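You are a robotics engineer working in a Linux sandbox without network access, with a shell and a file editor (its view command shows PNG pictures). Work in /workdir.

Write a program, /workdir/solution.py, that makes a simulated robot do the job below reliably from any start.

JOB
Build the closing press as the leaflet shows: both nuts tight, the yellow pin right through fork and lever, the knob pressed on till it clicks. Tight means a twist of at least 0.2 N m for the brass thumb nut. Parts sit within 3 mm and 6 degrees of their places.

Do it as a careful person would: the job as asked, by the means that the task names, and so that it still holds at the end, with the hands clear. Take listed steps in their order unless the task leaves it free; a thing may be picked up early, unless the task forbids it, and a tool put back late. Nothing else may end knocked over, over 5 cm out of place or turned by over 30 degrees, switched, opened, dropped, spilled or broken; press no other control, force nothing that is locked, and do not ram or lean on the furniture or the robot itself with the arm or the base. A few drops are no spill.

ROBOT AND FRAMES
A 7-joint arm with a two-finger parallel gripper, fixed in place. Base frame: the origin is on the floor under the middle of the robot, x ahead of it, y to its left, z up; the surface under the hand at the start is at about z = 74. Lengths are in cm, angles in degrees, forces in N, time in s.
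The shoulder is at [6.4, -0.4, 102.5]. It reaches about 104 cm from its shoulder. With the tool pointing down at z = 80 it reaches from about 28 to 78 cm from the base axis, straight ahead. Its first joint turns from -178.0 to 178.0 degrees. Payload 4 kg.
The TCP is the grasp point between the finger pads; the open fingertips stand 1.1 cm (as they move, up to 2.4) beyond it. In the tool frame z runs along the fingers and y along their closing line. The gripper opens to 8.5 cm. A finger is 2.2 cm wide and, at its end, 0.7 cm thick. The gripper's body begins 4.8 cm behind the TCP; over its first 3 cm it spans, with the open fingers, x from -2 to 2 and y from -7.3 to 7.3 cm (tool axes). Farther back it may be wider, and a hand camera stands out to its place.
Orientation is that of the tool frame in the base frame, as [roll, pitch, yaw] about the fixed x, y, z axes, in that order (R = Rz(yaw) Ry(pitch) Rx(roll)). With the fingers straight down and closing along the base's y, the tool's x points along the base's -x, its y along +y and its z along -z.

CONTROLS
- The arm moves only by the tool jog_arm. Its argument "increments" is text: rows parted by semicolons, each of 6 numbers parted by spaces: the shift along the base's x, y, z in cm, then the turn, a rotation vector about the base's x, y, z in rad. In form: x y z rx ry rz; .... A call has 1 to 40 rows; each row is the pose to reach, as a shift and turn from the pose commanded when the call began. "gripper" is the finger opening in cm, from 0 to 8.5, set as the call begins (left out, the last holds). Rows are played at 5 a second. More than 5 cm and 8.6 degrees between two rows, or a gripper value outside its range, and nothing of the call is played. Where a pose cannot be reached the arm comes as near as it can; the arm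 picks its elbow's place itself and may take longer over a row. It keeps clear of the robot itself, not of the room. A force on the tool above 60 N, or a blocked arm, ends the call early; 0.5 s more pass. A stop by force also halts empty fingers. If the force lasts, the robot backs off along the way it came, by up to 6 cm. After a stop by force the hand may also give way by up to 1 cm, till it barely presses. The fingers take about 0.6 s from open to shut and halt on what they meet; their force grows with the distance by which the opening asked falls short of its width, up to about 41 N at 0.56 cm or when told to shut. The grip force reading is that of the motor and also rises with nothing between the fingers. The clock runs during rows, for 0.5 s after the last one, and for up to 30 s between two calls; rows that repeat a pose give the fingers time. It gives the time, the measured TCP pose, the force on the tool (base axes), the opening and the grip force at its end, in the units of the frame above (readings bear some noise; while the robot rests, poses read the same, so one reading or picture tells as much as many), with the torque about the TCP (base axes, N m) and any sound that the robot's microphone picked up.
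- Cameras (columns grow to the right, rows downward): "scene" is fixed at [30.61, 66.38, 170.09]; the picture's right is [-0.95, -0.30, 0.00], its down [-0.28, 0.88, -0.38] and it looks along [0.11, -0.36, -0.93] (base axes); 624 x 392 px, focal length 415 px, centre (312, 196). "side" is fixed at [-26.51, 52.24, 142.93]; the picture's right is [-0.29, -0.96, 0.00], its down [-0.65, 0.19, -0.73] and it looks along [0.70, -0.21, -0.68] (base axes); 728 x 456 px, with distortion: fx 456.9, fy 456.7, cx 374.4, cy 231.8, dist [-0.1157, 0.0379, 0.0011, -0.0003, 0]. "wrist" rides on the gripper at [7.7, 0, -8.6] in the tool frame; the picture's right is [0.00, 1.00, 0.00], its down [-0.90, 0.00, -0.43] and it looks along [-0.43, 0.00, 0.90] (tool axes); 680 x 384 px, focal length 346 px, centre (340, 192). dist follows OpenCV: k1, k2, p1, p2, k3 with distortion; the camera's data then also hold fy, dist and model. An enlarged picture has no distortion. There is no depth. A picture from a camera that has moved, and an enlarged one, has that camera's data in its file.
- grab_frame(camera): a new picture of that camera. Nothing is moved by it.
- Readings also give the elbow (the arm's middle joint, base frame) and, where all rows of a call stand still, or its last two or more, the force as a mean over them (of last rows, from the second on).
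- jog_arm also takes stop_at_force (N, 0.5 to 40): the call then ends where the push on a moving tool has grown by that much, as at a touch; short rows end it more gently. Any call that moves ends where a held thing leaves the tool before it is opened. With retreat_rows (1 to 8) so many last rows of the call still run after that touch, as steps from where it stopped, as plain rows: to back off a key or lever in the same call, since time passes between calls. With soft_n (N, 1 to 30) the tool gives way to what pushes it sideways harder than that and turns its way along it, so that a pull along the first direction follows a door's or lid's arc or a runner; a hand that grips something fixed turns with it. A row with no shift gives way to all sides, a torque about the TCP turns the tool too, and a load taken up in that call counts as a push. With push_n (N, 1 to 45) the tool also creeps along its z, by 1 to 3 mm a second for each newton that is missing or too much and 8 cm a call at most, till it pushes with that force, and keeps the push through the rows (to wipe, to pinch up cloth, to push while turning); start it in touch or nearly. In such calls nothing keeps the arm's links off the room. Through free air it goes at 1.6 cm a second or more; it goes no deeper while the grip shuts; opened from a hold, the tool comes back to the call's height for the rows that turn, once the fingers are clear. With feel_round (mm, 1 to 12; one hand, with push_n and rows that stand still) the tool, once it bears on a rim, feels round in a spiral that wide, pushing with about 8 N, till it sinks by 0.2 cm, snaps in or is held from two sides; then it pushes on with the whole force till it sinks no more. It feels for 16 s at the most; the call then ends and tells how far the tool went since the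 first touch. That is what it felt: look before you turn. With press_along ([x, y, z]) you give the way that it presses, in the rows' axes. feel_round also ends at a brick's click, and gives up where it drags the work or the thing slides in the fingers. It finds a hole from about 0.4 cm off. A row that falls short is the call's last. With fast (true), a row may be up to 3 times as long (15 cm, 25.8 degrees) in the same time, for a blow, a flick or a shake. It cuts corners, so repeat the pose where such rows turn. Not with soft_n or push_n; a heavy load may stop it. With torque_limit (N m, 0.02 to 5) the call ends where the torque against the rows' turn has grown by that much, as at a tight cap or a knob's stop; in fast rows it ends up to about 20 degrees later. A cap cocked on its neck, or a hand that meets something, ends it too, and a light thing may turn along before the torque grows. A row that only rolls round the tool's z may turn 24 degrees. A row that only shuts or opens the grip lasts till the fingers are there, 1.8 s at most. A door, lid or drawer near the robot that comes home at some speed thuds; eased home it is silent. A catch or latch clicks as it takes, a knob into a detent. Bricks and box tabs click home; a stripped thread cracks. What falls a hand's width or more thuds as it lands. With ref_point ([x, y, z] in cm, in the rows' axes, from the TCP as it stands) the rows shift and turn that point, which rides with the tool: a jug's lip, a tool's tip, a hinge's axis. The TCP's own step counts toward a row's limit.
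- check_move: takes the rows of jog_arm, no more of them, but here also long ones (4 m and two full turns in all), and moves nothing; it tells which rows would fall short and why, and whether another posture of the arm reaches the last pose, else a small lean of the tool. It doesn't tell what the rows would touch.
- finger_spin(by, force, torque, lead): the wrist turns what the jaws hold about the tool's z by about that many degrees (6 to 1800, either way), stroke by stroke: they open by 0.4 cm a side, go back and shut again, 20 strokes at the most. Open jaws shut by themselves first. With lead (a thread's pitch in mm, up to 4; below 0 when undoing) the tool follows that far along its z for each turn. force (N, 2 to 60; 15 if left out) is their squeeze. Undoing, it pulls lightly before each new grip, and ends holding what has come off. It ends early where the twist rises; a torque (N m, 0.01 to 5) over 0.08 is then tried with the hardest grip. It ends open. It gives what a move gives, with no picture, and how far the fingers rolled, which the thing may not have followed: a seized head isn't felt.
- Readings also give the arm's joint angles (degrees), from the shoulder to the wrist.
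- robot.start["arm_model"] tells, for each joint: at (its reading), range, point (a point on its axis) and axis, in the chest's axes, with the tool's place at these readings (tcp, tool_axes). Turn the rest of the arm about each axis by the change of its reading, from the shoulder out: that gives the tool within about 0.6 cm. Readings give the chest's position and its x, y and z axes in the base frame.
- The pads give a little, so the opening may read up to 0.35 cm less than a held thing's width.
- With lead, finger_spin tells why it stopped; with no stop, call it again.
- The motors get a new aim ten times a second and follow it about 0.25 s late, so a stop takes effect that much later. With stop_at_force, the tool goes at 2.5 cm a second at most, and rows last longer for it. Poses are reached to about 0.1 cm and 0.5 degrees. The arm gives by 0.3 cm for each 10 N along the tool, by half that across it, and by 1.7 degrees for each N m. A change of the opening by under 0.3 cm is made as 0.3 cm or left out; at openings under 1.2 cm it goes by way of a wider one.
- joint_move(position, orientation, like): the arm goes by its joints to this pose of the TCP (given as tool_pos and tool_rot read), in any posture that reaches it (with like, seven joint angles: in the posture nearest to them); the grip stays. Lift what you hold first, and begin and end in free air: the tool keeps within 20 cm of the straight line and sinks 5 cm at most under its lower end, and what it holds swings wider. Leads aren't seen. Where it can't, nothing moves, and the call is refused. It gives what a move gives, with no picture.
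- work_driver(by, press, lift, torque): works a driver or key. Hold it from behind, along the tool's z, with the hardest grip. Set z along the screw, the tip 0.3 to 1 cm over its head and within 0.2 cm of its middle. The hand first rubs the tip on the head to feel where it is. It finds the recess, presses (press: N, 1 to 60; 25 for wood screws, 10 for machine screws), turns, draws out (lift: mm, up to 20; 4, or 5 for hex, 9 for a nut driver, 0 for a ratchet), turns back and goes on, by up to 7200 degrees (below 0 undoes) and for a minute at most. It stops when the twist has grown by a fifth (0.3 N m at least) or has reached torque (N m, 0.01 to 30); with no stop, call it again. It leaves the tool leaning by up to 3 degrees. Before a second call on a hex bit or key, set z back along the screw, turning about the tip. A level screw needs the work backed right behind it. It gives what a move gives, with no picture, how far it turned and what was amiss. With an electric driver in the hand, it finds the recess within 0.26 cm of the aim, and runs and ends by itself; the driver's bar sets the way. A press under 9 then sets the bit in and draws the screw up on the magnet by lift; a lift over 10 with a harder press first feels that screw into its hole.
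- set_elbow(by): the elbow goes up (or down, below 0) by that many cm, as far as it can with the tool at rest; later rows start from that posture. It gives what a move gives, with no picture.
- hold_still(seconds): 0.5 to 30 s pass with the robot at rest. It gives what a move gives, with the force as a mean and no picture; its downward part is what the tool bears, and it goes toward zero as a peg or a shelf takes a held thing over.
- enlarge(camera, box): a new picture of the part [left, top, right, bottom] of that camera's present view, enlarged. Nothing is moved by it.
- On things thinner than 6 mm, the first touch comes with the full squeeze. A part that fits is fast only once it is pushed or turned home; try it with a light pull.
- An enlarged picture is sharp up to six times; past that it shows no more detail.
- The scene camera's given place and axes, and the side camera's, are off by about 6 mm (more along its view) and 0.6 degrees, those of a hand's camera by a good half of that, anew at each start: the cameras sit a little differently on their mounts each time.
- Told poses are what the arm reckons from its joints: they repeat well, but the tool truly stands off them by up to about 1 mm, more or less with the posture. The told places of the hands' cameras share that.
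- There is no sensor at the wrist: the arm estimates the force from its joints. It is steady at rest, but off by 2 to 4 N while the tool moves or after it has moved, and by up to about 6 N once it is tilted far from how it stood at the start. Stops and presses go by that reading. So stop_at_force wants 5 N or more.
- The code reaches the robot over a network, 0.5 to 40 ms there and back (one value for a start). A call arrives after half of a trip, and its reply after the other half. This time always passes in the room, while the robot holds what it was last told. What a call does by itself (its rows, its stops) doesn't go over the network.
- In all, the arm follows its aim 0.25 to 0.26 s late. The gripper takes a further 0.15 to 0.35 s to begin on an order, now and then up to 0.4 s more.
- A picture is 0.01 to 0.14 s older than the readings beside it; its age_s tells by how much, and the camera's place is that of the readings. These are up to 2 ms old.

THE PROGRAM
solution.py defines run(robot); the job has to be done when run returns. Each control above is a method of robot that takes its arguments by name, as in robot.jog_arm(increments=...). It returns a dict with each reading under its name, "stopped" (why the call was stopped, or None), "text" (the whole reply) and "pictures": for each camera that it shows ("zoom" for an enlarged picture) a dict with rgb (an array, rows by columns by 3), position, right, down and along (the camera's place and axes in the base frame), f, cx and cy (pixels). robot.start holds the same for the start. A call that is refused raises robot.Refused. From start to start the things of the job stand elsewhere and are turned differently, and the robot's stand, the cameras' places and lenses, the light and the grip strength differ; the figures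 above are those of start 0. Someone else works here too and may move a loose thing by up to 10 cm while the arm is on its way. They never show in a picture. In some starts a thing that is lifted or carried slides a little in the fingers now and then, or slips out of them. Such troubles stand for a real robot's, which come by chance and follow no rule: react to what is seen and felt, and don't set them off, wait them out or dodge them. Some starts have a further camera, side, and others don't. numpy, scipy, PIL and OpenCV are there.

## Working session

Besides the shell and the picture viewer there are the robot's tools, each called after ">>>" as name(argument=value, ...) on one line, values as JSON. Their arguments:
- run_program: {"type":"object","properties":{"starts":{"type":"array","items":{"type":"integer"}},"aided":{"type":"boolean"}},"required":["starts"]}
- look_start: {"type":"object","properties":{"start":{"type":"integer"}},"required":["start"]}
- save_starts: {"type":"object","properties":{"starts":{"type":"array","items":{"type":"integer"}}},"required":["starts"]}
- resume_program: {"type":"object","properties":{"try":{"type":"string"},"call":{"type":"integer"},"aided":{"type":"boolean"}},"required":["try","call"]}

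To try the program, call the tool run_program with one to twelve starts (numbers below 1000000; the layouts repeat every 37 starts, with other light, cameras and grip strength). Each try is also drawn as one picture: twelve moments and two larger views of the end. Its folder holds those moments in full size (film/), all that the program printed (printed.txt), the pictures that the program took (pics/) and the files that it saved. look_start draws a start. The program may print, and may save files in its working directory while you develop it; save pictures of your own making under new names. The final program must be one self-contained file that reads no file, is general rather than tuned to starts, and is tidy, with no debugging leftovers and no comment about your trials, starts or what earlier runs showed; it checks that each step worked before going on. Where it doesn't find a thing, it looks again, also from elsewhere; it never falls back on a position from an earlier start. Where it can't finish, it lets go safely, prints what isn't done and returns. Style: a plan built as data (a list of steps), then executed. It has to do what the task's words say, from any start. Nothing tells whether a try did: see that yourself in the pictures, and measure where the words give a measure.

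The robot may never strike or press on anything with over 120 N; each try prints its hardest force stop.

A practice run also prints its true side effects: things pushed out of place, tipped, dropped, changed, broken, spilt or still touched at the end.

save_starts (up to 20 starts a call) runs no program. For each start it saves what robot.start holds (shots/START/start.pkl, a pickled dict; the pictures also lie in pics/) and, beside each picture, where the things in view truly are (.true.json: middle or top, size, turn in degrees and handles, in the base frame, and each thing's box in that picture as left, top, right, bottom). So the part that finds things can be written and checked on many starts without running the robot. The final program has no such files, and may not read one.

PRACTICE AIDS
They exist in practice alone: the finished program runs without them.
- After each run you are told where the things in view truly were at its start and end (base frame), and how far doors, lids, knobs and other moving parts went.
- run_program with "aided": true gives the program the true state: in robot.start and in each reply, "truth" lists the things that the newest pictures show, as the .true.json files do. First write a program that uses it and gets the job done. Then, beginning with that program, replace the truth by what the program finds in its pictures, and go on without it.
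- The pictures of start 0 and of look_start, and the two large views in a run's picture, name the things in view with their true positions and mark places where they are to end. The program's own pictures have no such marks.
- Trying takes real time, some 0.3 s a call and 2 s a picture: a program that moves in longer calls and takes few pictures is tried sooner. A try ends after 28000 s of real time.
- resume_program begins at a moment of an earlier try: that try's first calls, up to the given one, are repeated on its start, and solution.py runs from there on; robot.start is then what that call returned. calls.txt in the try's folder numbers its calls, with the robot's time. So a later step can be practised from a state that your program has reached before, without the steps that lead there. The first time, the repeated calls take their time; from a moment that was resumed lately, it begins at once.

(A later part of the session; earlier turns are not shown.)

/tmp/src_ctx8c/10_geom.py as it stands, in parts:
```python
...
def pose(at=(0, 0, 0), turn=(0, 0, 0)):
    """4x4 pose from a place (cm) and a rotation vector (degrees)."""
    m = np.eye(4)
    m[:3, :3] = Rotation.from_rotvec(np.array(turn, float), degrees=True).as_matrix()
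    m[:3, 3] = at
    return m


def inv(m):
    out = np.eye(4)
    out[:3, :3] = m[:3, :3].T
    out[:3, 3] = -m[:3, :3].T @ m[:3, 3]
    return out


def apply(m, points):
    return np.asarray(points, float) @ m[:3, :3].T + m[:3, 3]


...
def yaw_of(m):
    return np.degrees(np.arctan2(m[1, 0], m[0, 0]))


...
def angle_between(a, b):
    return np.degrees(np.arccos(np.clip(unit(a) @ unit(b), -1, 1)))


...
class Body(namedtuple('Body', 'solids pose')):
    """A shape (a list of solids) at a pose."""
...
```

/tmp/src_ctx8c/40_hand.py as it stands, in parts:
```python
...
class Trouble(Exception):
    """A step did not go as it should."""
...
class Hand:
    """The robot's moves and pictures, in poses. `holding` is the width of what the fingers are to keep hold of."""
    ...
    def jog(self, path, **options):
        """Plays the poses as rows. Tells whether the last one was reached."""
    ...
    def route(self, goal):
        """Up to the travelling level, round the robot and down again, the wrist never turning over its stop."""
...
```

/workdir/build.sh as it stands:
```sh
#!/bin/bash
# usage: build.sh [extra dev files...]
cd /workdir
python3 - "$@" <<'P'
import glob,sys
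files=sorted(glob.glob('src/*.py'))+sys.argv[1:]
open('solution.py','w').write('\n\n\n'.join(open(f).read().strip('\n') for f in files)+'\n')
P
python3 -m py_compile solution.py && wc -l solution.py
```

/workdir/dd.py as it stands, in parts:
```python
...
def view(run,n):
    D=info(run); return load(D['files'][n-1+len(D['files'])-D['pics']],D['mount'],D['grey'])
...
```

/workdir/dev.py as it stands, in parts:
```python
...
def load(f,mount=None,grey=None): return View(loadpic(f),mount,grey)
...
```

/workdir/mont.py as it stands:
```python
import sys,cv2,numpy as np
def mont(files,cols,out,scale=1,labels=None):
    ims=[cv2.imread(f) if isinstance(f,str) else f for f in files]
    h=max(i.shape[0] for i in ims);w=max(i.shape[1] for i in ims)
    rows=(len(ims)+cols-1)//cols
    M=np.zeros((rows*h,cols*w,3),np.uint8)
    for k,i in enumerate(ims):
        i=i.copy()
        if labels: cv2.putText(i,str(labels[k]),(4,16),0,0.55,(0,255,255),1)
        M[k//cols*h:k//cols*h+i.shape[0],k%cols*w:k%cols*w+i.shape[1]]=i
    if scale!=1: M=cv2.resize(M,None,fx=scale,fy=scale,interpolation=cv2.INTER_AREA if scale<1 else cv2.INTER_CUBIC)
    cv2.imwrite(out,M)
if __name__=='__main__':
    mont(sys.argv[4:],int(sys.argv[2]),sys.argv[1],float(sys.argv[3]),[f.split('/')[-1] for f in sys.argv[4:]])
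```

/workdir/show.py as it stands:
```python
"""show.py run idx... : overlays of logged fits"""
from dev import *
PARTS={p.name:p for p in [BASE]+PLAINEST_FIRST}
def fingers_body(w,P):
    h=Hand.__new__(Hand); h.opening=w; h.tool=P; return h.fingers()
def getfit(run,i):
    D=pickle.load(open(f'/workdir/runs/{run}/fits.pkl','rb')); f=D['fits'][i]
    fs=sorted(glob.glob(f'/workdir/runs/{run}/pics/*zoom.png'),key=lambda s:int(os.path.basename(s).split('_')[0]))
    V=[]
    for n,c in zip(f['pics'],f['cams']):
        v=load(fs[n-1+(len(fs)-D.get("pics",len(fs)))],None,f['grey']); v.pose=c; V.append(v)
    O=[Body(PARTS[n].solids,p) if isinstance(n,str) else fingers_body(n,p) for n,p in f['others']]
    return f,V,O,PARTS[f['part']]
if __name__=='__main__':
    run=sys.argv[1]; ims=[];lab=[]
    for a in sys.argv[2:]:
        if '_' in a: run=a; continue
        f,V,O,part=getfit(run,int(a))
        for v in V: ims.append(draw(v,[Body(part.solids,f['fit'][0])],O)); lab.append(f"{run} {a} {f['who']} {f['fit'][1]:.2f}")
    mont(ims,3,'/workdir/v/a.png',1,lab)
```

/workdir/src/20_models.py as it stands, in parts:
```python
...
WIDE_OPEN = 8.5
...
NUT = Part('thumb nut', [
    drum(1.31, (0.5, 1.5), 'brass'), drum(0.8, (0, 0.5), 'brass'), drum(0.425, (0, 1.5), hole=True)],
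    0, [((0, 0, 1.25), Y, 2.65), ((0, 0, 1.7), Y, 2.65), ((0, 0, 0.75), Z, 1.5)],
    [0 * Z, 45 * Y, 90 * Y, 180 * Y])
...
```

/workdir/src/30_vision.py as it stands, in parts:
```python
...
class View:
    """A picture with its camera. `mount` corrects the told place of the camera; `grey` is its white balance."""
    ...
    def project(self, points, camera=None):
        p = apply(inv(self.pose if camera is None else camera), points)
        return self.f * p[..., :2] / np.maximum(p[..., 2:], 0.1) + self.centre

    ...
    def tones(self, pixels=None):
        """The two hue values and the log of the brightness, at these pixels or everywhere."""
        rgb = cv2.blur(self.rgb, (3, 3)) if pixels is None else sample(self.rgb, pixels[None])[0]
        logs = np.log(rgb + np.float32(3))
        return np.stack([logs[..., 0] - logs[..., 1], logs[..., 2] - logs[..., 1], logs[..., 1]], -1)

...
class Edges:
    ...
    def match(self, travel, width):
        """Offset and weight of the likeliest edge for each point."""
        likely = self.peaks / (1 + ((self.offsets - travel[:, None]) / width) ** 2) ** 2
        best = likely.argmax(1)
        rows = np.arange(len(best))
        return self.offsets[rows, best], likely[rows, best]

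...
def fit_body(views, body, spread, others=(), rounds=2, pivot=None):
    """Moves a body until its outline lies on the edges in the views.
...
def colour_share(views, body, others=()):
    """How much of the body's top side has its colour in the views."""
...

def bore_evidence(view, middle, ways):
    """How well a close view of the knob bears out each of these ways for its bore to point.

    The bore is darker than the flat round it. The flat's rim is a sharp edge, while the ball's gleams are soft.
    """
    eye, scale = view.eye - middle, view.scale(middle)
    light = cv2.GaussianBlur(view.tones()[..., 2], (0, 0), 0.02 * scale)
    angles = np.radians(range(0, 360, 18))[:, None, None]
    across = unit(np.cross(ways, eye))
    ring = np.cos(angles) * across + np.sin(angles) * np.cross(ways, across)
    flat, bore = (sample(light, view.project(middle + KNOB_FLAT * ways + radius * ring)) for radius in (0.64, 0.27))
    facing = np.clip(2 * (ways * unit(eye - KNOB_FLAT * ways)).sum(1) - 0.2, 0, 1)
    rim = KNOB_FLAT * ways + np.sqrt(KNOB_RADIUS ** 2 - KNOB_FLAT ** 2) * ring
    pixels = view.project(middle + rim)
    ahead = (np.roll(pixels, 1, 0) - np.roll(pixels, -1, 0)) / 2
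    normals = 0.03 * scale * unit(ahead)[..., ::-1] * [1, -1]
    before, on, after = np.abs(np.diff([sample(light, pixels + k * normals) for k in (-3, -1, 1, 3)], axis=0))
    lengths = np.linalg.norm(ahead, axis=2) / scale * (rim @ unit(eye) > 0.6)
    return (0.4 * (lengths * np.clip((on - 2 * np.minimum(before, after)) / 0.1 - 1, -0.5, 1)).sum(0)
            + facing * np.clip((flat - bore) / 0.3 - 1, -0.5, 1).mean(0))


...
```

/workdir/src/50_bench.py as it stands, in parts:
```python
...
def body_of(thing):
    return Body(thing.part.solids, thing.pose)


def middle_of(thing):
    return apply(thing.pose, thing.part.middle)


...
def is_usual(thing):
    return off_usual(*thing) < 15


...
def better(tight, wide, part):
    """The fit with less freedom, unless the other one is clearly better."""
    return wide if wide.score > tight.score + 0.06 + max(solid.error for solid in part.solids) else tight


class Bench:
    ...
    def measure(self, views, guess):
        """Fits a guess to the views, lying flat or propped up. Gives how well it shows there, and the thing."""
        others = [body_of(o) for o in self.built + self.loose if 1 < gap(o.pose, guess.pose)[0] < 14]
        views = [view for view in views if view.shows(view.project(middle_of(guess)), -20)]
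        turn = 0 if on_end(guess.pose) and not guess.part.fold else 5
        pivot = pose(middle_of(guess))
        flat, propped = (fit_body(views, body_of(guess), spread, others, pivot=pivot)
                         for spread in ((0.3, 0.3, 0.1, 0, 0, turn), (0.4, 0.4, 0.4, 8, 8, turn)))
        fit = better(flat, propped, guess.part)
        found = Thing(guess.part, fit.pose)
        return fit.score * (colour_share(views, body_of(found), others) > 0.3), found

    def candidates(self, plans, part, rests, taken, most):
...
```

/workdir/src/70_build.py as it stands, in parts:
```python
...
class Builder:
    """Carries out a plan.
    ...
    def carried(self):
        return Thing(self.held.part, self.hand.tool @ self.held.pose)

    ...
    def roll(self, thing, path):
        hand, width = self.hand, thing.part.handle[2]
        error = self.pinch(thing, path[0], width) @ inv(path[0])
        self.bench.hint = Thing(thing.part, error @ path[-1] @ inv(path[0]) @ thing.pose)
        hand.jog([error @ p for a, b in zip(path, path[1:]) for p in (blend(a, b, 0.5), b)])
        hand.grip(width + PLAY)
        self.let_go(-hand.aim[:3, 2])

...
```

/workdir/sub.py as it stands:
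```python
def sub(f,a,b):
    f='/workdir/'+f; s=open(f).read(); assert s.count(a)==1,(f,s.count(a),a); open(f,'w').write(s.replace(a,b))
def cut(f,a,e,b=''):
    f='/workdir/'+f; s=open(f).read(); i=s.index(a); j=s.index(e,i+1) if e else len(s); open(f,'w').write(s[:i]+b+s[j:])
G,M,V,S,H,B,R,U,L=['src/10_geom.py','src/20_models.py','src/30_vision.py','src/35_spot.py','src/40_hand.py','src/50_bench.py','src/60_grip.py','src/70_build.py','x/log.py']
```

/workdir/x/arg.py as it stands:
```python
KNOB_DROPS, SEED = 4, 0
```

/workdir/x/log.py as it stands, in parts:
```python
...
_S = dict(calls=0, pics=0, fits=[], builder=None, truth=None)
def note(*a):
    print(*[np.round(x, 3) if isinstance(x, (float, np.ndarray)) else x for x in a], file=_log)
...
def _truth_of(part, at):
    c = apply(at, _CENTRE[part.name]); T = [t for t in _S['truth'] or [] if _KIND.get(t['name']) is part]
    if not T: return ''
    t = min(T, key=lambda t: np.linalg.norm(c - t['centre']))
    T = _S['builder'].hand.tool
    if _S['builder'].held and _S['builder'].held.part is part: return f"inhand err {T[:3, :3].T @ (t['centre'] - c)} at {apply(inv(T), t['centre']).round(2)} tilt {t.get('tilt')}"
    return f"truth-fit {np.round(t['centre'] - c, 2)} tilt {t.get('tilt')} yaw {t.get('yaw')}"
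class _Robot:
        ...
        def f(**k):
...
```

View /workdir/v/a.png

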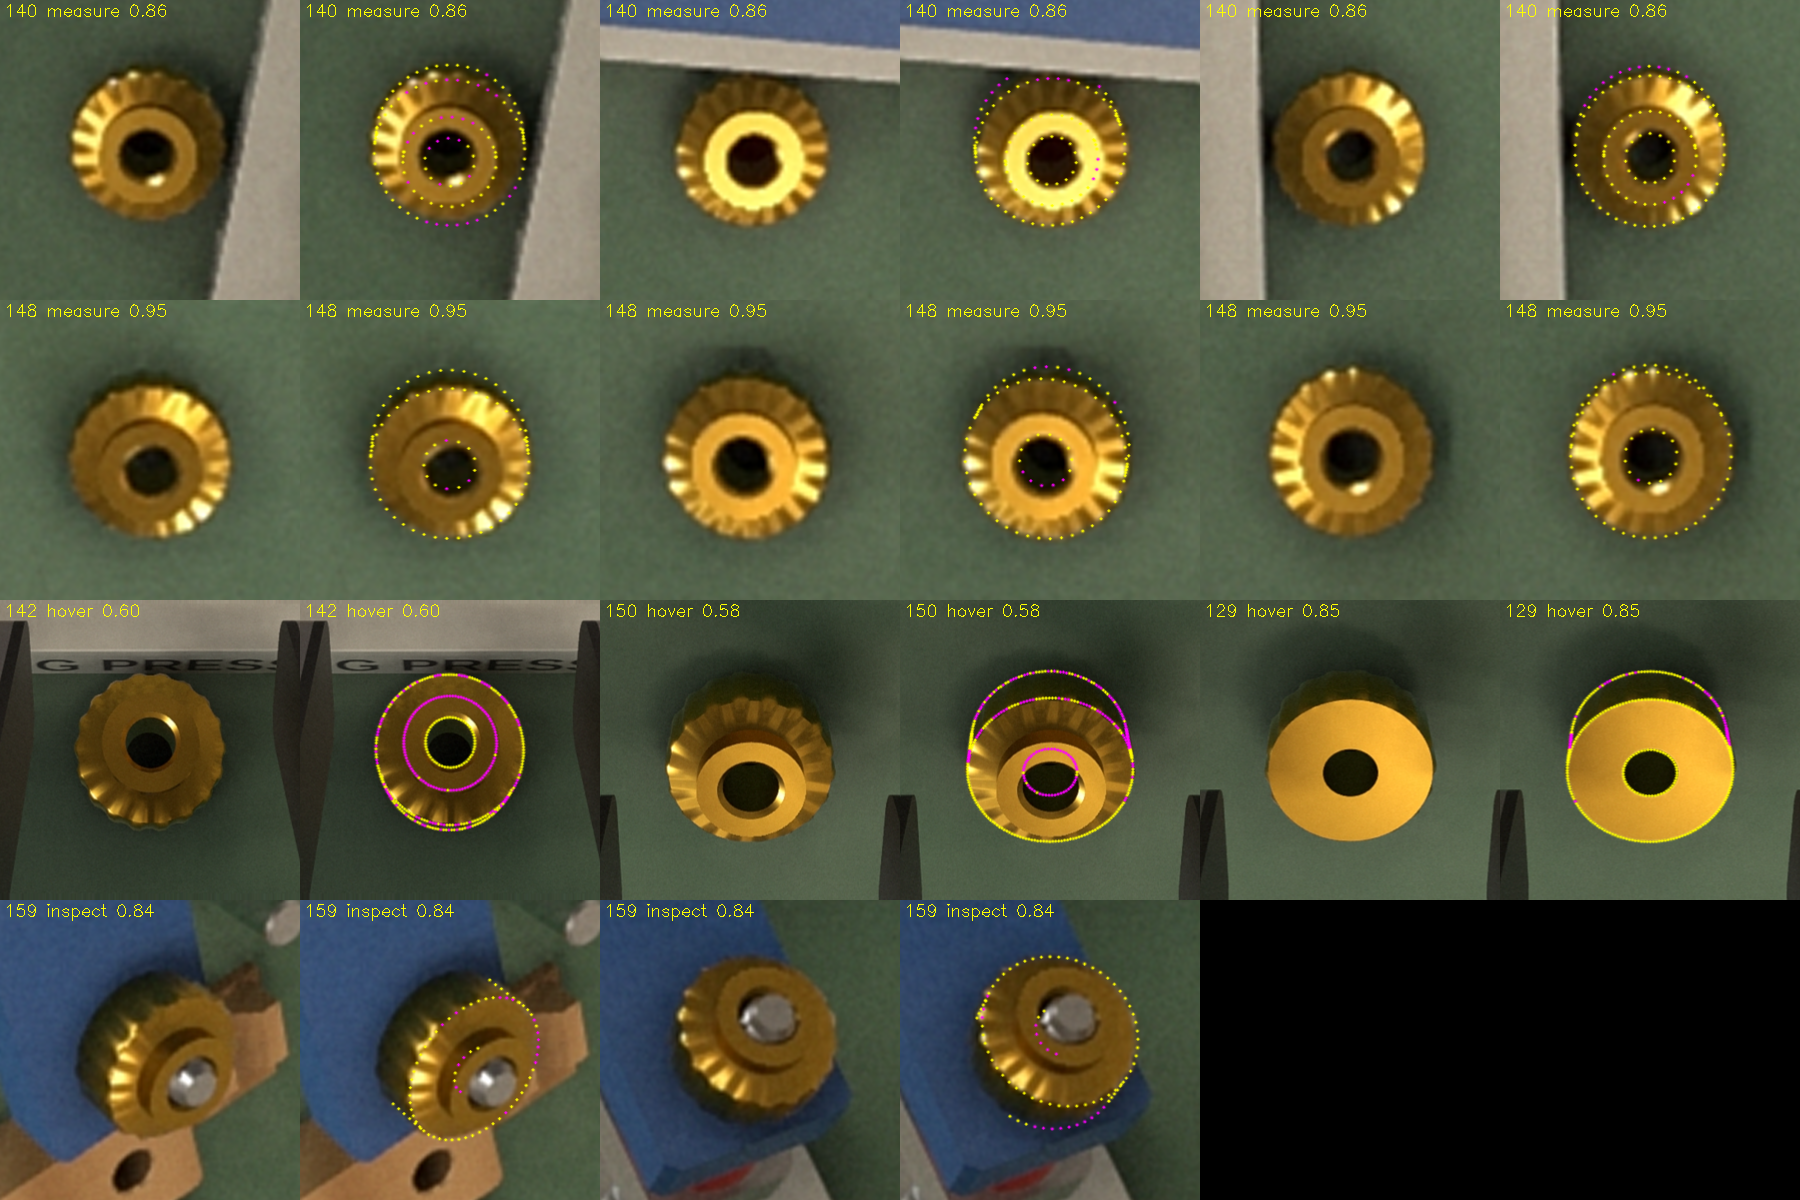

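```bash
cd /workdir && cat > n_data.py <<'E'
from show import *
import re
out=[]
for d in sorted(glob.glob('runs/0[34]*start*')):
    if not os.path.exists(d+'/fits.pkl') or not os.path.exists(d+'/log.txt'): continue
    run=os.path.basename(d); last=-9
    for l in open(d+'/log.txt'):
        m=re.match(r' fit(\d+) measure thumb nut score (\S+) .*truth-fit \[(.*?)\] tilt (\S+)',l)
        if not m or m[4]=='None': continue
        e=np.array(m[3].split(),float)
        if np.linalg.norm(e[:2])>0.3 or int(m[1])==last+1: continue
        last=int(m[1]); tilt=float(m[4])
        if 15<tilt<165: continue
        try: f,V,O,part=getfit(run,last)
        except Exception as x: continue
        mid=apply(f['fit'][0],NUT.middle); crops=[]
        for v in V:
            c=v.project(mid).astype(int)-50
            if c.min()<0 or (c+100>v.size).any(): continue
            v.rgb=v.rgb[c[1]:c[1]+100,c[0]:c[0]+100].copy(); v.centre=v.centre-c; v.size=np.array([100,100]); crops.append(v)
        if crops: out.append((run,last,tilt,mid+e*Z+0.12*Z,[v.__dict__ for v in crops]))
pickle.dump(out,open('nut_data.pkl','wb')); print(len(out),sum(o[2]>90 for o in out))
E
cat > n_det.py <<'E'
from dev import *
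D=pickle.load(open('nut_data.pkl','rb')); R={0:[],1:[]}
def mk(d): v=View.__new__(View); v.__dict__.update(d); return v
for run,i,tilt,mid,vs in D:
    V=[mk(d) for d in vs]; at=pose(mid-0.75*Z)
    fit=better(*(fit_body(V,Body(NUT.solids,at),s,(),pivot=pose(mid)) for s in ((0.3,0.3,0.1,0,0,0),(0.4,0.4,0.4,8,8,0))),NUT)
    a=np.radians(np.arange(0,360,9)); f=[]
    for r in (0.95,1.05):
        ring=apply(fit.pose,np.c_[r*np.cos(a),r*np.sin(a),0*a+1.5]); t=np.array([v.tones(v.project(ring))[:,2] for v in V])
        j=np.abs(t-np.roll(t,1,1)); j2=np.abs(t-(np.roll(t,1,1)+np.roll(t,-1,1))/2); j3=np.abs(t-np.median(t,1,keepdims=True))
        f+=[np.median(j),np.median(j2),np.median(j3)]
    R[tilt>90].append(f)
    if tilt>90: print(run,i,len(V),'%.2f'%fit.score,(fit.pose-at)[2,3].round(2),np.round(f,3))
for k in R: print(k,len(R[k]),'\n',np.percentile(R[k],[0,50,90,99,100],axis=0))
E
python3 n_data.py && python3 n_det.py
```

```text
188 4
034_start15 135 3 0.90 -0.46 [0.075 0.046 0.359 0.1   0.082 0.266]
034_start22 125 1 0.81 -0.02 [0.021 0.013 0.196 0.049 0.057 0.089]
047_start118 140 3 0.78 -0.06 [0.099 0.069 0.331 0.156 0.127 0.346]
047_start118 148 3 0.87 -0.12 [0.1   0.072 0.296 0.112 0.092 0.293]
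0 184 
 [[0.006 0.003 0.013 0.006 0.004 0.013]
 [0.013 0.01  0.033 0.013 0.01  0.038]
 [0.021 0.016 0.048 0.021 0.015 0.053]
 [0.028 0.021 0.064 0.027 0.021 0.065]
 [0.028 0.022 0.073 0.031 0.026 0.067]]
1 4 
 [[0.021 0.013 0.196 0.049 0.057 0.089]
 [0.087 0.057 0.313 0.106 0.087 0.28 ]
 [0.1   0.071 0.351 0.143 0.117 0.33 ]
 [0.1   0.072 0.358 0.154 0.126 0.345]
 [0.1   0.072 0.359 0.156 0.127 0.346]]
```

```bash
cd /workdir && python3 - <<'E'
from sub import *
sub(V,'''def bore_evidence(''','''def is_smooth_on_top(views, at):
    """Whether a nut at that pose shows its flat top. Round its collar the brightness swings from flute to flute."""
    ring = [apply(at @ pose(turn=angle * Z), (0.95, 0, 1.5)) for angle in range(0, 360, 9)]
    light = np.array([view.tones(view.project(ring))[:, 2] for view in views])
    return np.median(np.abs(light - np.median(light, axis=1, keepdims=True))) < 0.12


def bore_evidence(''')
sub(B,'''        return fit.score * (colour_share(views, body_of(found), others) > 0.3), found
''','''        if colour_share(views, body_of(found), others) <= 0.3:
            return 0, found
        belied = guess.part is NUT and is_usual(found) and not is_smooth_on_top(views, fit.pose)
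        return fit.score * (0.6 if belied else 1), found
''')
E
cat t_lost.py; python3 - <<'E'
from dev import *
for k in range(15):
    d=pickle.load(open(f'runs/047_start117/state_{k}.pkl','rb')); print(k,[(p[:2,3].round(1),round(yaw_of(p))) for n,p in d['loose'] if n=='rack'],end='; ')
E
```

```text
"""t_lost.py RUN STEP k: offline identify() on the k-th exam of a step, with the state at the step's beginning"""
from dd import *
import show,time
run,step,k=sys.argv[1],int(sys.argv[2]),int(sys.argv[3])
t=open(f'runs/{run}/log.txt').read(); m=re.search(rf'^STEP {step} .*?(?=^STEP|\Z)',t,re.S|re.M)[0]
ids=[int(i) for i in re.findall(r' fit(\d+) measure',m)]; D=info(run); G={}
for i in ids: G.setdefault(tuple(D['fits'][i]['pics']),i)
ids=list(G.values()); print(len(ids),'exams'); f,V,O,part=show.getfit(run,ids[k])
d=pickle.load(open(f'runs/{run}/state_{step}.pkl','rb')); th=lambda L:[Thing(PARTS[n],p) for n,p in L]
b=Bench.__new__(Bench); b.frame=d['frame']; b.built=th(d['built']); b.loose=[o for o in th(d['loose']) if o.part is not part]; b.hint=None
t0=time.time(); s,x=b.identify(V,Thing(part,f['pose']),True); print(s,middle_of(x),angle_between(x.pose[:3,2],Z),time.time()-t0)
for o in b.loose: print(o.part.name,round(b.measure(V,o)[0],2),end='; ')
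print()
for c in b.likeliest(V,part,apply(inv(b.frame),middle_of(Thing(part,f['pose'])))*(X+Y),(18,18),b.built): print(round(b.measure(V,c)[0],2),apply(inv(b.frame),middle_of(c)).round(1),round(angle_between(c.pose[:3,2],Z)))
0 [(array([65.6, 34.7]), -38)]; 1 [(array([65.6, 34.7]), -38)]; 2 [(array([65.6, 34.7]), -38)]; 3 [(array([65.6, 34.7]), -38)]; 4 [(array([65.6, 34.7]), -38)]; 5 [(array([65.6, 34.7]), -38)]; 6 [(array([65.6, 34.7]), -38)]; 7 [(array([65.6, 34.7]), -38)]; 8 [(array([65.6, 34.7]), -38)]; 9 [(array([65.6, 34.7]), -38)]; 10 [(array([65.6, 34.7]), -38)]; 11 [(array([65.6, 34.7]), -38)]; 12 [(array([65.6, 34.7]), -38)]; 13 [(array([65.6, 34.7]), -38)]; 14 [(array([65.6, 34.7]), -38)]; 
```

View /workdir/runs/047_start117/film.png

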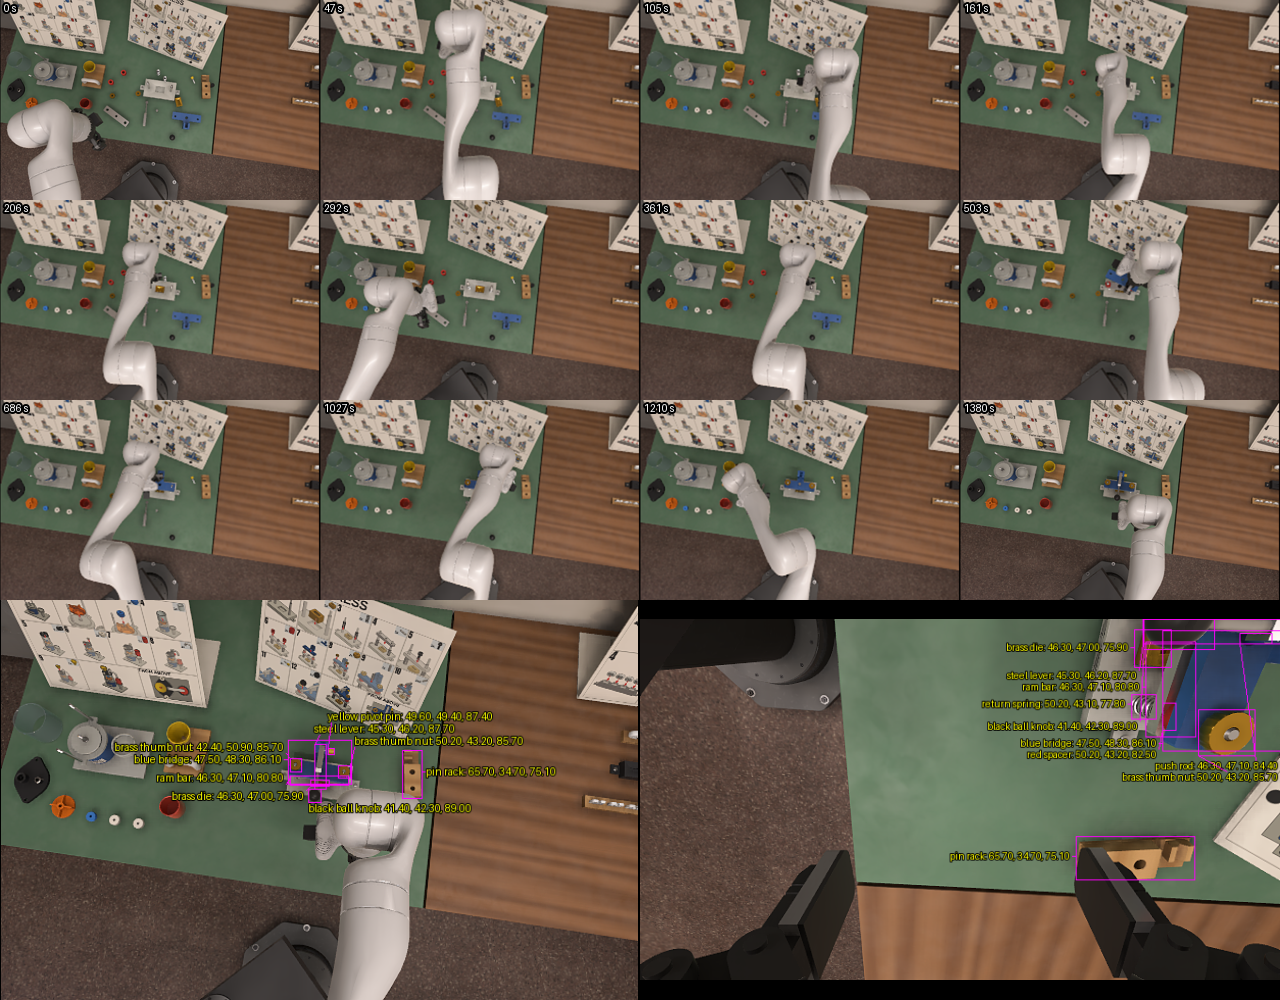

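```bash
cd /workdir; for k in 2 3; do python3 t_lost.py 047_start118 9 $k | sed -n '1,2p;4,9p'; done; grep -h "fit.* \(hover\|measure\) knob" runs/047_start11[25]/log.txt | cut -c1-140; grep -h "fit.* \(hover\|measure\) bridge" runs/047_start119/log.txt | cut -c1-140
```

```text
5 exams
0.9005676354853921 [31.511 40.442 74.784] 0.00011459665254114654 5.595855474472046
0.9 [ -5.8 -15.1   0.7] 0
0.65 [ -5.8 -15.1   0.9] 180
0.61 [ -5.9 -15.1   1.1] 45
0.57 [-0.6 -1.5  4.1] 45
5 exams
0.8641952624963414 [43.263 41.553 74.848] 179.99988540334746 6.293941497802734
0.86 [ 1.8 -6.   0.7] 180
0.64 [ 1.6 -5.7  1.1] 45
0.53 [ 1.8 -5.8  1.3] 90
0.7 [ 1.6 -5.6  2.3] 180
0.51 [ 1.6 -5.9  2.9] 90
 fit173 measure knob score 0.80 n138 d[-0.    0.01 -0.07] r[0. 0. 0.] truth-fit [-0.02 -0.11  0.07] tilt 0 yaw -160.0
 fit174 measure knob score 0.82 n138 d[-0.   -0.04 -0.23] r[0. 0. 0.] truth-fit [-0.02 -0.07  0.24] tilt 0 yaw -160.0
 fit175 hover knob score 0.05 n190 d[ 0. -0.  0.] r[0. 0. 0.] truth-fit [ 4.27 -5.71  0.07] tilt 0 yaw -161.0
 fit176 hover knob score 0.05 n192 d[ 0.04  0.6  -0.01] r[0. 0. 0.] truth-fit [ 4.24 -6.31  0.08] tilt 0 yaw -161.0
 fit177 measure knob score 0.03 n138 d[-0.01  0.02  0.  ] r[0. 0. 0.] truth-fit [ 5.29 -7.04  0.07] tilt 0 yaw -162.0
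 fit178 measure knob score 0.03 n138 d[ 0.03  0.29 -0.02] r[0. 0. 0.] truth-fit [ 5.24 -7.3   0.09] tilt 0 yaw -162.0
 fit179 measure knob score 0.82 n138 d[ 0.02 -0.05 -0.1 ] r[0. 0. 0.] truth-fit [-0.07  0.05  0.17] tilt 0 yaw -162.0
 fit180 measure knob score 0.80 n138 d[ 0.03 -0.06 -0.14] r[0. 0. 0.] truth-fit [-0.07  0.06  0.22] tilt 0 yaw -162.0
 fit181 measure knob score 0.83 n138 d[-0.01  0.06 -0.02] r[0. 0. 0.] truth-fit [-0.06 -0.01  0.2 ] tilt 0 yaw -162.0
 fit182 measure knob score 0.83 n138 d[-0.01  0.06 -0.03] r[0. 0. 0.] truth-fit [-0.06 -0.01  0.2 ] tilt 0 yaw -162.0
 fit183 hover knob score 0.98 n190 d[-0.1  -0.04  0.  ] r[0. 0. 0.] truth-fit [0.04 0.04 0.2 ] tilt 0 yaw -162.0
 fit184 hover knob score 0.97 n190 d[-0.07 -0.03  0.04] r[0. 0. 0.] truth-fit [0.01 0.02 0.15] tilt 0 yaw -162.0
 fit171 measure knob score 0.89 n138 d[ 0.11  0.08 -0.03] r[0. 0. 0.] truth-fit [0.09 0.11 0.11] tilt 0 yaw 159.0
 fit172 measure knob score 0.90 n138 d[ 0.11  0.08 -0.07] r[0. 0. 0.] truth-fit [0.1  0.11 0.14] tilt 0 yaw 159.0
 fit173 hover knob score 0.04 n193 d[ 0.01 -0.02  0.  ] r[0. 0. 0.] truth-fit [-2.01  4.83  0.11] tilt 0 yaw 146.0
 fit174 hover knob score 0.04 n193 d[-0.13 -0.28  0.  ] r[0. 0. 0.] truth-fit [-1.87  5.09  0.11] tilt 0 yaw 146.0
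 fit175 measure knob score 0.05 n138 d[-0.08  0.02  0.  ] r[0. 0. 0.] truth-fit [-1.93  4.79  0.11] tilt 0 yaw 146.0
 fit176 measure knob score 0.05 n139 d[-0.1   0.01  0.06] r[0. 0. 0.] truth-fit [-1.9   4.8   0.05] tilt 0 yaw 146.0
 fit177 measure knob score 0.88 n141 d[-0.   -0.   -0.04] r[0. 0. 0.] truth-fit [0.05 0.06 0.15] tilt 0 yaw 146.0
 fit178 measure knob score 0.87 n141 d[-0.01 -0.   -0.07] r[0. 0. 0.] truth-fit [0.06 0.06 0.18] tilt 0 yaw 146.0
 fit179 hover knob score 0.97 n191 d[ 0.14 -0.1   0.  ] r[0. 0. 0.] truth-fit [-0.09  0.16  0.15] tilt 0 yaw 146.0
 fit180 hover knob score 0.98 n191 d[ 0.13 -0.08  0.04] r[0. 0. 0.] truth-fit [-0.08  0.14  0.11] tilt 0 yaw 146.0
 fit105 measure bridge score 0.91 n1212 d[-0.01 -0.03  0.02] r[ 0.   0.  -0.1] truth-fit [-0.09 -0.03  0.  ] tilt 0 yaw -50.0
 fit106 measure bridge score 0.91 n1212 d[-0.01 -0.03  0.04] r[-0.1  0.  -0.1] truth-fit [-0.09 -0.03 -0.01] tilt 0 yaw -50.0
 fit107 hover bridge score 0.02 n363 d[-0.03 -0.02  0.  ] r[0.  0.  0.2] truth-fit [5.54 1.08 0.  ] tilt 0 yaw -53.0
 fit108 hover bridge score 0.13 n384 d[ 0.63  0.36 -0.02] r[ 0.   0.  -3.6] truth-fit [4.88 0.7  0.02] tilt 0 yaw -53.0
 fit109 measure bridge score 0.10 n1157 d[ 0.2  -0.04 -0.  ] r[ 0.   0.  -1.9] truth-fit [5.3  1.11 0.01] tilt 0 yaw -53.0
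 fit110 measure bridge score 0.12 n1339 d[ 0.63  0.22 -0.05] r[  7.9 -10.4  -3.4] truth-fit [4.87 0.85 0.05] tilt 0 yaw -53.0
 fit111 measure bridge score 0.87 n1230 d[-0.    0.    0.01] r[ 0.  0. -0.] truth-fit [-0.11  0.03 -0.01] tilt 0 yaw -53.0
 fit112 measure bridge score 0.87 n1231 d[-0.   -0.    0.01] r[ 0.  -0.2 -0. ] truth-fit [-0.1   0.03 -0.01] tilt 0 yaw -53.0
 fit113 hover bridge score 0.86 n307 d[-0.1   0.08  0.  ] r[ 0.   0.  -0.1] truth-fit [-0.01 -0.06 -0.01] tilt 0 yaw -53.0
 fit114 hover bridge score 0.84 n306 d[-0.08  0.09  0.05] r[ 0.  0. -0.] truth-fit [-0.03 -0.07 -0.06] tilt 0 yaw -53.0
```

```bash
cd /workdir && python3 t_lost.py 047_start118 9 4 | sed -n '2p;4,9p'; cat x/drop2.py; cat dr.sh; cat src/60_grip.py
```

```text
0.9554105119156747 [28.642 39.352 74.842] 179.99988540334746 5.9000420570373535
0.96 [ -7.  -17.9   0.7] 180
0.57 [ -7.  -17.9   0.2] 1
0.68 [ -7.1 -17.7   1.1] 45
0.56 [ -7.1 -18.    1.3] 90
_travel = Hand.travel
_D = dict(rng=None, steps=set())
def _tr(hand, goal, **k):
    b = _S['builder']; index = len(b.bench.built) - 1
    if _D['rng'] is None:
        _D['rng'] = np.random.default_rng(int(abs(hand.robot.start['tool_pos'][0]) * 100) + SEED)
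        _D['steps'] = set(_D['rng'].choice(POOL, DROPS, replace=False).tolist()); note('WILL DROP', _D['steps'])
    if b.held and index in _D['steps'] and _sys._getframe(2).f_code.co_name == 'line_up':
        _D['steps'].discard(index); path = hand.route(goal); n = min(int(_D['rng'].integers(3, 9)), len(path) - 4)
        hand.jog(path[:n]); width, hand.holding = hand.holding, None
        hand.jog(path[n:n + 3], gripper=WIDE_OPEN); hand.holding = width; hand.opening = 0
        note('DROPPED', b.held.part.name, apply(inv(b.bench.frame), middle_of(b.carried())).round(1)); hand.jog = _once(hand)
        raise Trouble('test drop')
    return _travel(hand, goal, **k)
def _once(hand):
    def jog(*a, **k):
        del hand.jog; return hand.jog(*a, **k)
    return jog
Hand.travel = _tr
#!/bin/bash
# dr.sh RUN: results of the drop test
for d in runs/$1*; do echo "== $(basename $d)"; grep "^RESULT" $d/log.txt | sed 's/^RESULT //; s/ tilt mine.true//; s/ inhand.*//; s/ held//' | tr '\n' ';'; echo; done
# ---------------------------------------------------------------- choosing a grip

PLAY = 1.0  # how much wider than a part the fingers open
MARGINS = np.array([0.12, 0.12, 0.15, 0.3, 0.4, 0.4, 0.4, 0.4, 0.4, 0.5])  # the least room round each of hand_blocks
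LEANS, MOST_LEAN = range(-50, 51, 5), 56

# tool: the pose that takes the part; in_hand: the part in the tool frame; seat: the part where it is let go.
Grip = namedtuple('Grip', 'cost tool width in_hand seat')


def lowest(tool, width):
    """The height of the hand's lowest point."""
    ends = hand_blocks(width, width + PLAY)
    ends[:, 1, 0] = -ends[:, 1, 1]
    return tool[2, 3] + (ends * tool[2, :3, None]).min(2).sum(1).min()


def effort(tool, width, obstacles, table):
    """How awkward a tool pose is, with the fingers round a part of that width; inf where it cannot be."""
    if angle_between(tool[:3, 2], -Z) > MOST_LEAN or lowest(tool, width) < table + 0.1 or not reachable(tool):
        return np.inf
    twist, lean = twist_and_lean(tool)
    if abs(twist) > 160:
        return np.inf
    blocks = hand_blocks(width, width + PLAY)
    local = apply(inv(tool), obstacles)
    local[:, 1] = np.abs(local[:, 1])
    outside = np.maximum(blocks[:, None, :, 0] - local, local - blocks[:, None, :, 1]).clip(0)
    room = (np.sqrt(np.einsum('ijk,ijk->ij', outside, outside).min(1, initial=99)) / MARGINS).min()
    if room < 1:
        return np.inf
    stretch = np.linalg.norm(wrist_of(tool))
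    return (np.linalg.norm(lean) + 40 / min(room, 5) + 0.02 * abs(twist) + 0.6 * max(abs(twist) - 120, 0)
            + 2 * max(stretch - FARTHEST + 3, NEAREST + 2 - stretch, 0))


def closings(part, at, axis):
    """The level lines along which the fingers can shut on the part's axis."""
    if part.fold or axis is Z:
        return [s * at[:3, :3] @ axis for s in SIDES if abs(at[2, :3] @ axis) < 0.2]
    if on_end(at):
        return [pose(turn=yaw * Z)[:3, 1] for yaw in range(0, 360, 15)]
    return [s * np.cross(Z, at[:3, 2]) for s in SIDES]


def pinching(point, closing, width, lean=0):
    """The tool pose that has this point between its pads."""
    y = unit(closing * (X + Y))
    tool = np.eye(4)
    tool[:3] = np.column_stack([np.cross(y, -Z), y, -Z, point])
    return tool @ pose(turn=lean * Y) @ pose((PAD_POINT - fingertip(width)) * Z)


def squeezed(part, in_hand, axis):
    """The part in the tool frame once the pads have set it straight."""
    if not part.fold and axis is not Z:
        in_hand = in_hand @ pose(turn=np.degrees(np.arctan2(-in_hand[1, 0], in_hand[1, 1])) * Z)
    across = in_hand[:3, :3] @ axis
    return turned(in_hand, np.degrees(np.cross(across, np.sign(across[1]) * Y)), apply(in_hand, part.middle))


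def holds(thing):
    """All ways to take the thing, the plainest first: (what speaks against it, its pose, the hold, closing, lean)."""
    part, at = thing
    either_end = [at, at @ pose(part.flip * Z, 180 * Y)] if part.flip else [at]
    return sorted(((15 * min(rank, 1) + abs(lean), end, hold, closing, lean)
                   for end in either_end if not part.flip or end[2, 2] > -0.5
                   for rank, hold in enumerate(part.holds)
                   for closing in closings(part, end, hold[1]) for lean in LEANS), key=lambda way: way[0])


def taking(thing, hold, closing, lean, table):
    """The tool pose for that hold, raised a little where the hand would meet what the thing lies on."""
    point, _, width = hold
    tool = pinching(apply(thing.pose, point), closing, width, lean)
    floor = max(table, skin_of([thing])[:, 2].min() - 0.1)
    return shifted(tool, np.clip(floor + 0.16 - lowest(tool, width), 0, 1.3) * Z)


def beside_pads(thing, tool, width):
    """The points of the thing that do not lie between the pads."""
    skin = skin_of([thing])
    return skin[np.abs(apply(inv(tool), skin)[:, 1]) > width / 2 + 0.2]


def best_grip(thing, around, seats, seat_effort, table):
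    """The grip that is least awkward at both ends, or None. seat_effort(tool, width) rates the far end."""
    best, far_end = None, {}
    near = around[np.linalg.norm(around - middle_of(thing), axis=1) < 22]
    for against, at, hold, closing, lean in holds(thing):
        if best and against + 16 > best.cost:
            break
        tool, (_, axis, width) = taking(Thing(thing.part, at), hold, closing, lean, table), hold
        in_hand = squeezed(thing.part, inv(tool) @ at, axis)
        key = tuple(np.round(in_hand, 2).flat)
        if key not in far_end:
            far_end[key] = min((seat_effort(seat @ inv(in_hand), width), k) for k, seat in enumerate(seats))
        cost, index = far_end[key]
        if cost < (best.cost if best else np.inf):
            cost += against - abs(lean) + effort(tool, width, np.vstack([near, beside_pads(thing, tool, width)]), table)
        if cost < (best.cost if best else np.inf):
            best = Grip(cost, tool, width, in_hand, seats[index])
    return best


def best_roll(thing, around, table):
    """The tool poses that roll a thing upright by its handle while it stays on the table, or None."""
    part, at = thing
    if not part.handle or is_usual(thing) or skin_of([thing])[:, 2].max() > table + 2:
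        return None
    turn, (_, axis, width) = unit(np.cross(at[:3, 2], Z)) * off_usual(part, at), part.handle
    stages = [turned(at, share * turn, middle_of(thing)) for share in np.linspace(0, 1, 13)]
    stages = [shifted(p, (table + 0.1 - apply(p, part.skin)[:, 2].min()) * Z) for p in stages]
    best, least = None, np.inf
    for closing, lean in itertools.product(closings(part, at, axis), LEANS):
        tool = taking(thing, part.handle, closing, lean, table)
        path = [tool, *(p @ inv(at) @ tool for p in stages[1:])]
        cost = max(effort(p, width, around, table) for p in path[::6])
        if cost < least:
            best, least = path, cost
    return best


def lifting_cost(thing, around, table):
    """The cost of the least awkward grip, wherever the thing is to go."""
    grip = best_grip(thing, around, [thing.pose], lambda tool, width: 0, table)
    return grip.cost if grip else np.inf


def best_drag(thing, around, table):
    """The tool pose with the shut fingers on the thing's top, and the shift that brings it into the open; or None."""
    skin, middle = skin_of([thing]), middle_of(thing)
    top = np.r_[middle[:2], skin[np.linalg.norm((skin - middle)[:, :2], axis=1) < 1, 2].max()]
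    beside, everything = KDTree(around[around[:, 2] < top[2] + 0.3, :2]), KDTree(around[:, :2])

    def crowding(shift):
        return (0.6 - beside.query((skin + shift)[:, :2])[0]).clip(0).sum()

    def merit(shift):
        reach = np.linalg.norm((middle + shift - SHOULDER_AT)[:2])
        room = everything.query((skin + shift)[:, :2])[0].clip(0, 4)
        return room.min() + room.mean() - 0.2 * np.linalg.norm(shift) - 0.2 * max(abs(reach - 50) - 10, 0)

    shifts, limit = [], 1.1 * crowding(0) + 0.1
    for yaw in range(0, 360, 15):
        line = np.arange(0.5, 6.1, 0.5)[:, None] * pose(turn=yaw * Z)[:3, 0]
        shifts += list(itertools.takewhile(lambda shift: crowding(shift) <= limit, line))[3::2]
    tools = [pinching(top, pose(turn=yaw * Z)[:3, 1], 0, lean) for yaw in range(0, 360, 30) for lean in LEANS[2:-2]]
    tools = [shifted(tool, (top[2] - lowest(tool, 0)) * Z) for tool in tools]
    tools = sorted(((effort(tool, 0, around, table), tool) for tool in tools), key=lambda pair: pair[0])[:30]
    for shift in sorted(shifts, key=merit, reverse=True)[:30]:
        for _, tool in tools:
            if all(effort(shifted(tool, share * shift), 0, around, table) < np.inf for share in (0, 1, 0.3, 0.65)):
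                return tool, shift
    return None
```

```bash
cd /workdir && cat > x/drop3.py <<'E'
_travel = Hand.travel
_D = dict(rng=None, count={})
def _tr(hand, goal, **k):
    b = _S['builder']; index = len(b.bench.built) - 1
    if _D['rng'] is None: _D['rng'] = np.random.default_rng(int(abs(hand.robot.start['tool_pos'][0]) * 100) + SEED)
    rng = _D['rng']
    if b.held and _sys._getframe(2).f_code.co_name == 'line_up' and _D['count'].get(index, 0) < 2 and rng.random() < CHANCE[index]:
        _D['count'][index] = _D['count'].get(index, 0) + 1; path = hand.route(goal); n = int(rng.integers(1, max(len(path) - 3, 2)))
        hand.jog(path[:n]); width, hand.holding = hand.holding, None
        hand.jog(path[n:n + 3], gripper=WIDE_OPEN); hand.holding = width; hand.opening = 0
        note('DROPPED', b.held.part.name, apply(inv(b.bench.frame), middle_of(b.carried())).round(0))
        raise Trouble('test drop')
    return _travel(hand, goal, **k)
Hand.travel = _tr
_find = Builder.find
def _find2(b, part):
    r = _find(b, part); note('FOUND', part.name, apply(inv(b.bench.frame), middle_of(r[0])).round(0), round(angle_between(r[0].pose[:3, 2], Z)), _truth_of(*r[0])); return r
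Builder.find = _find2
E
echo "CHANCE, SEED = [.3, .25, .25, .35, .4, .3, .3, .4, .45, .45, .5, .5, .6, .3], 1" > x/arg.py; ./build.sh x/log.py x/arg.py x/drop3.py
```

```text
2025 solution.py
```

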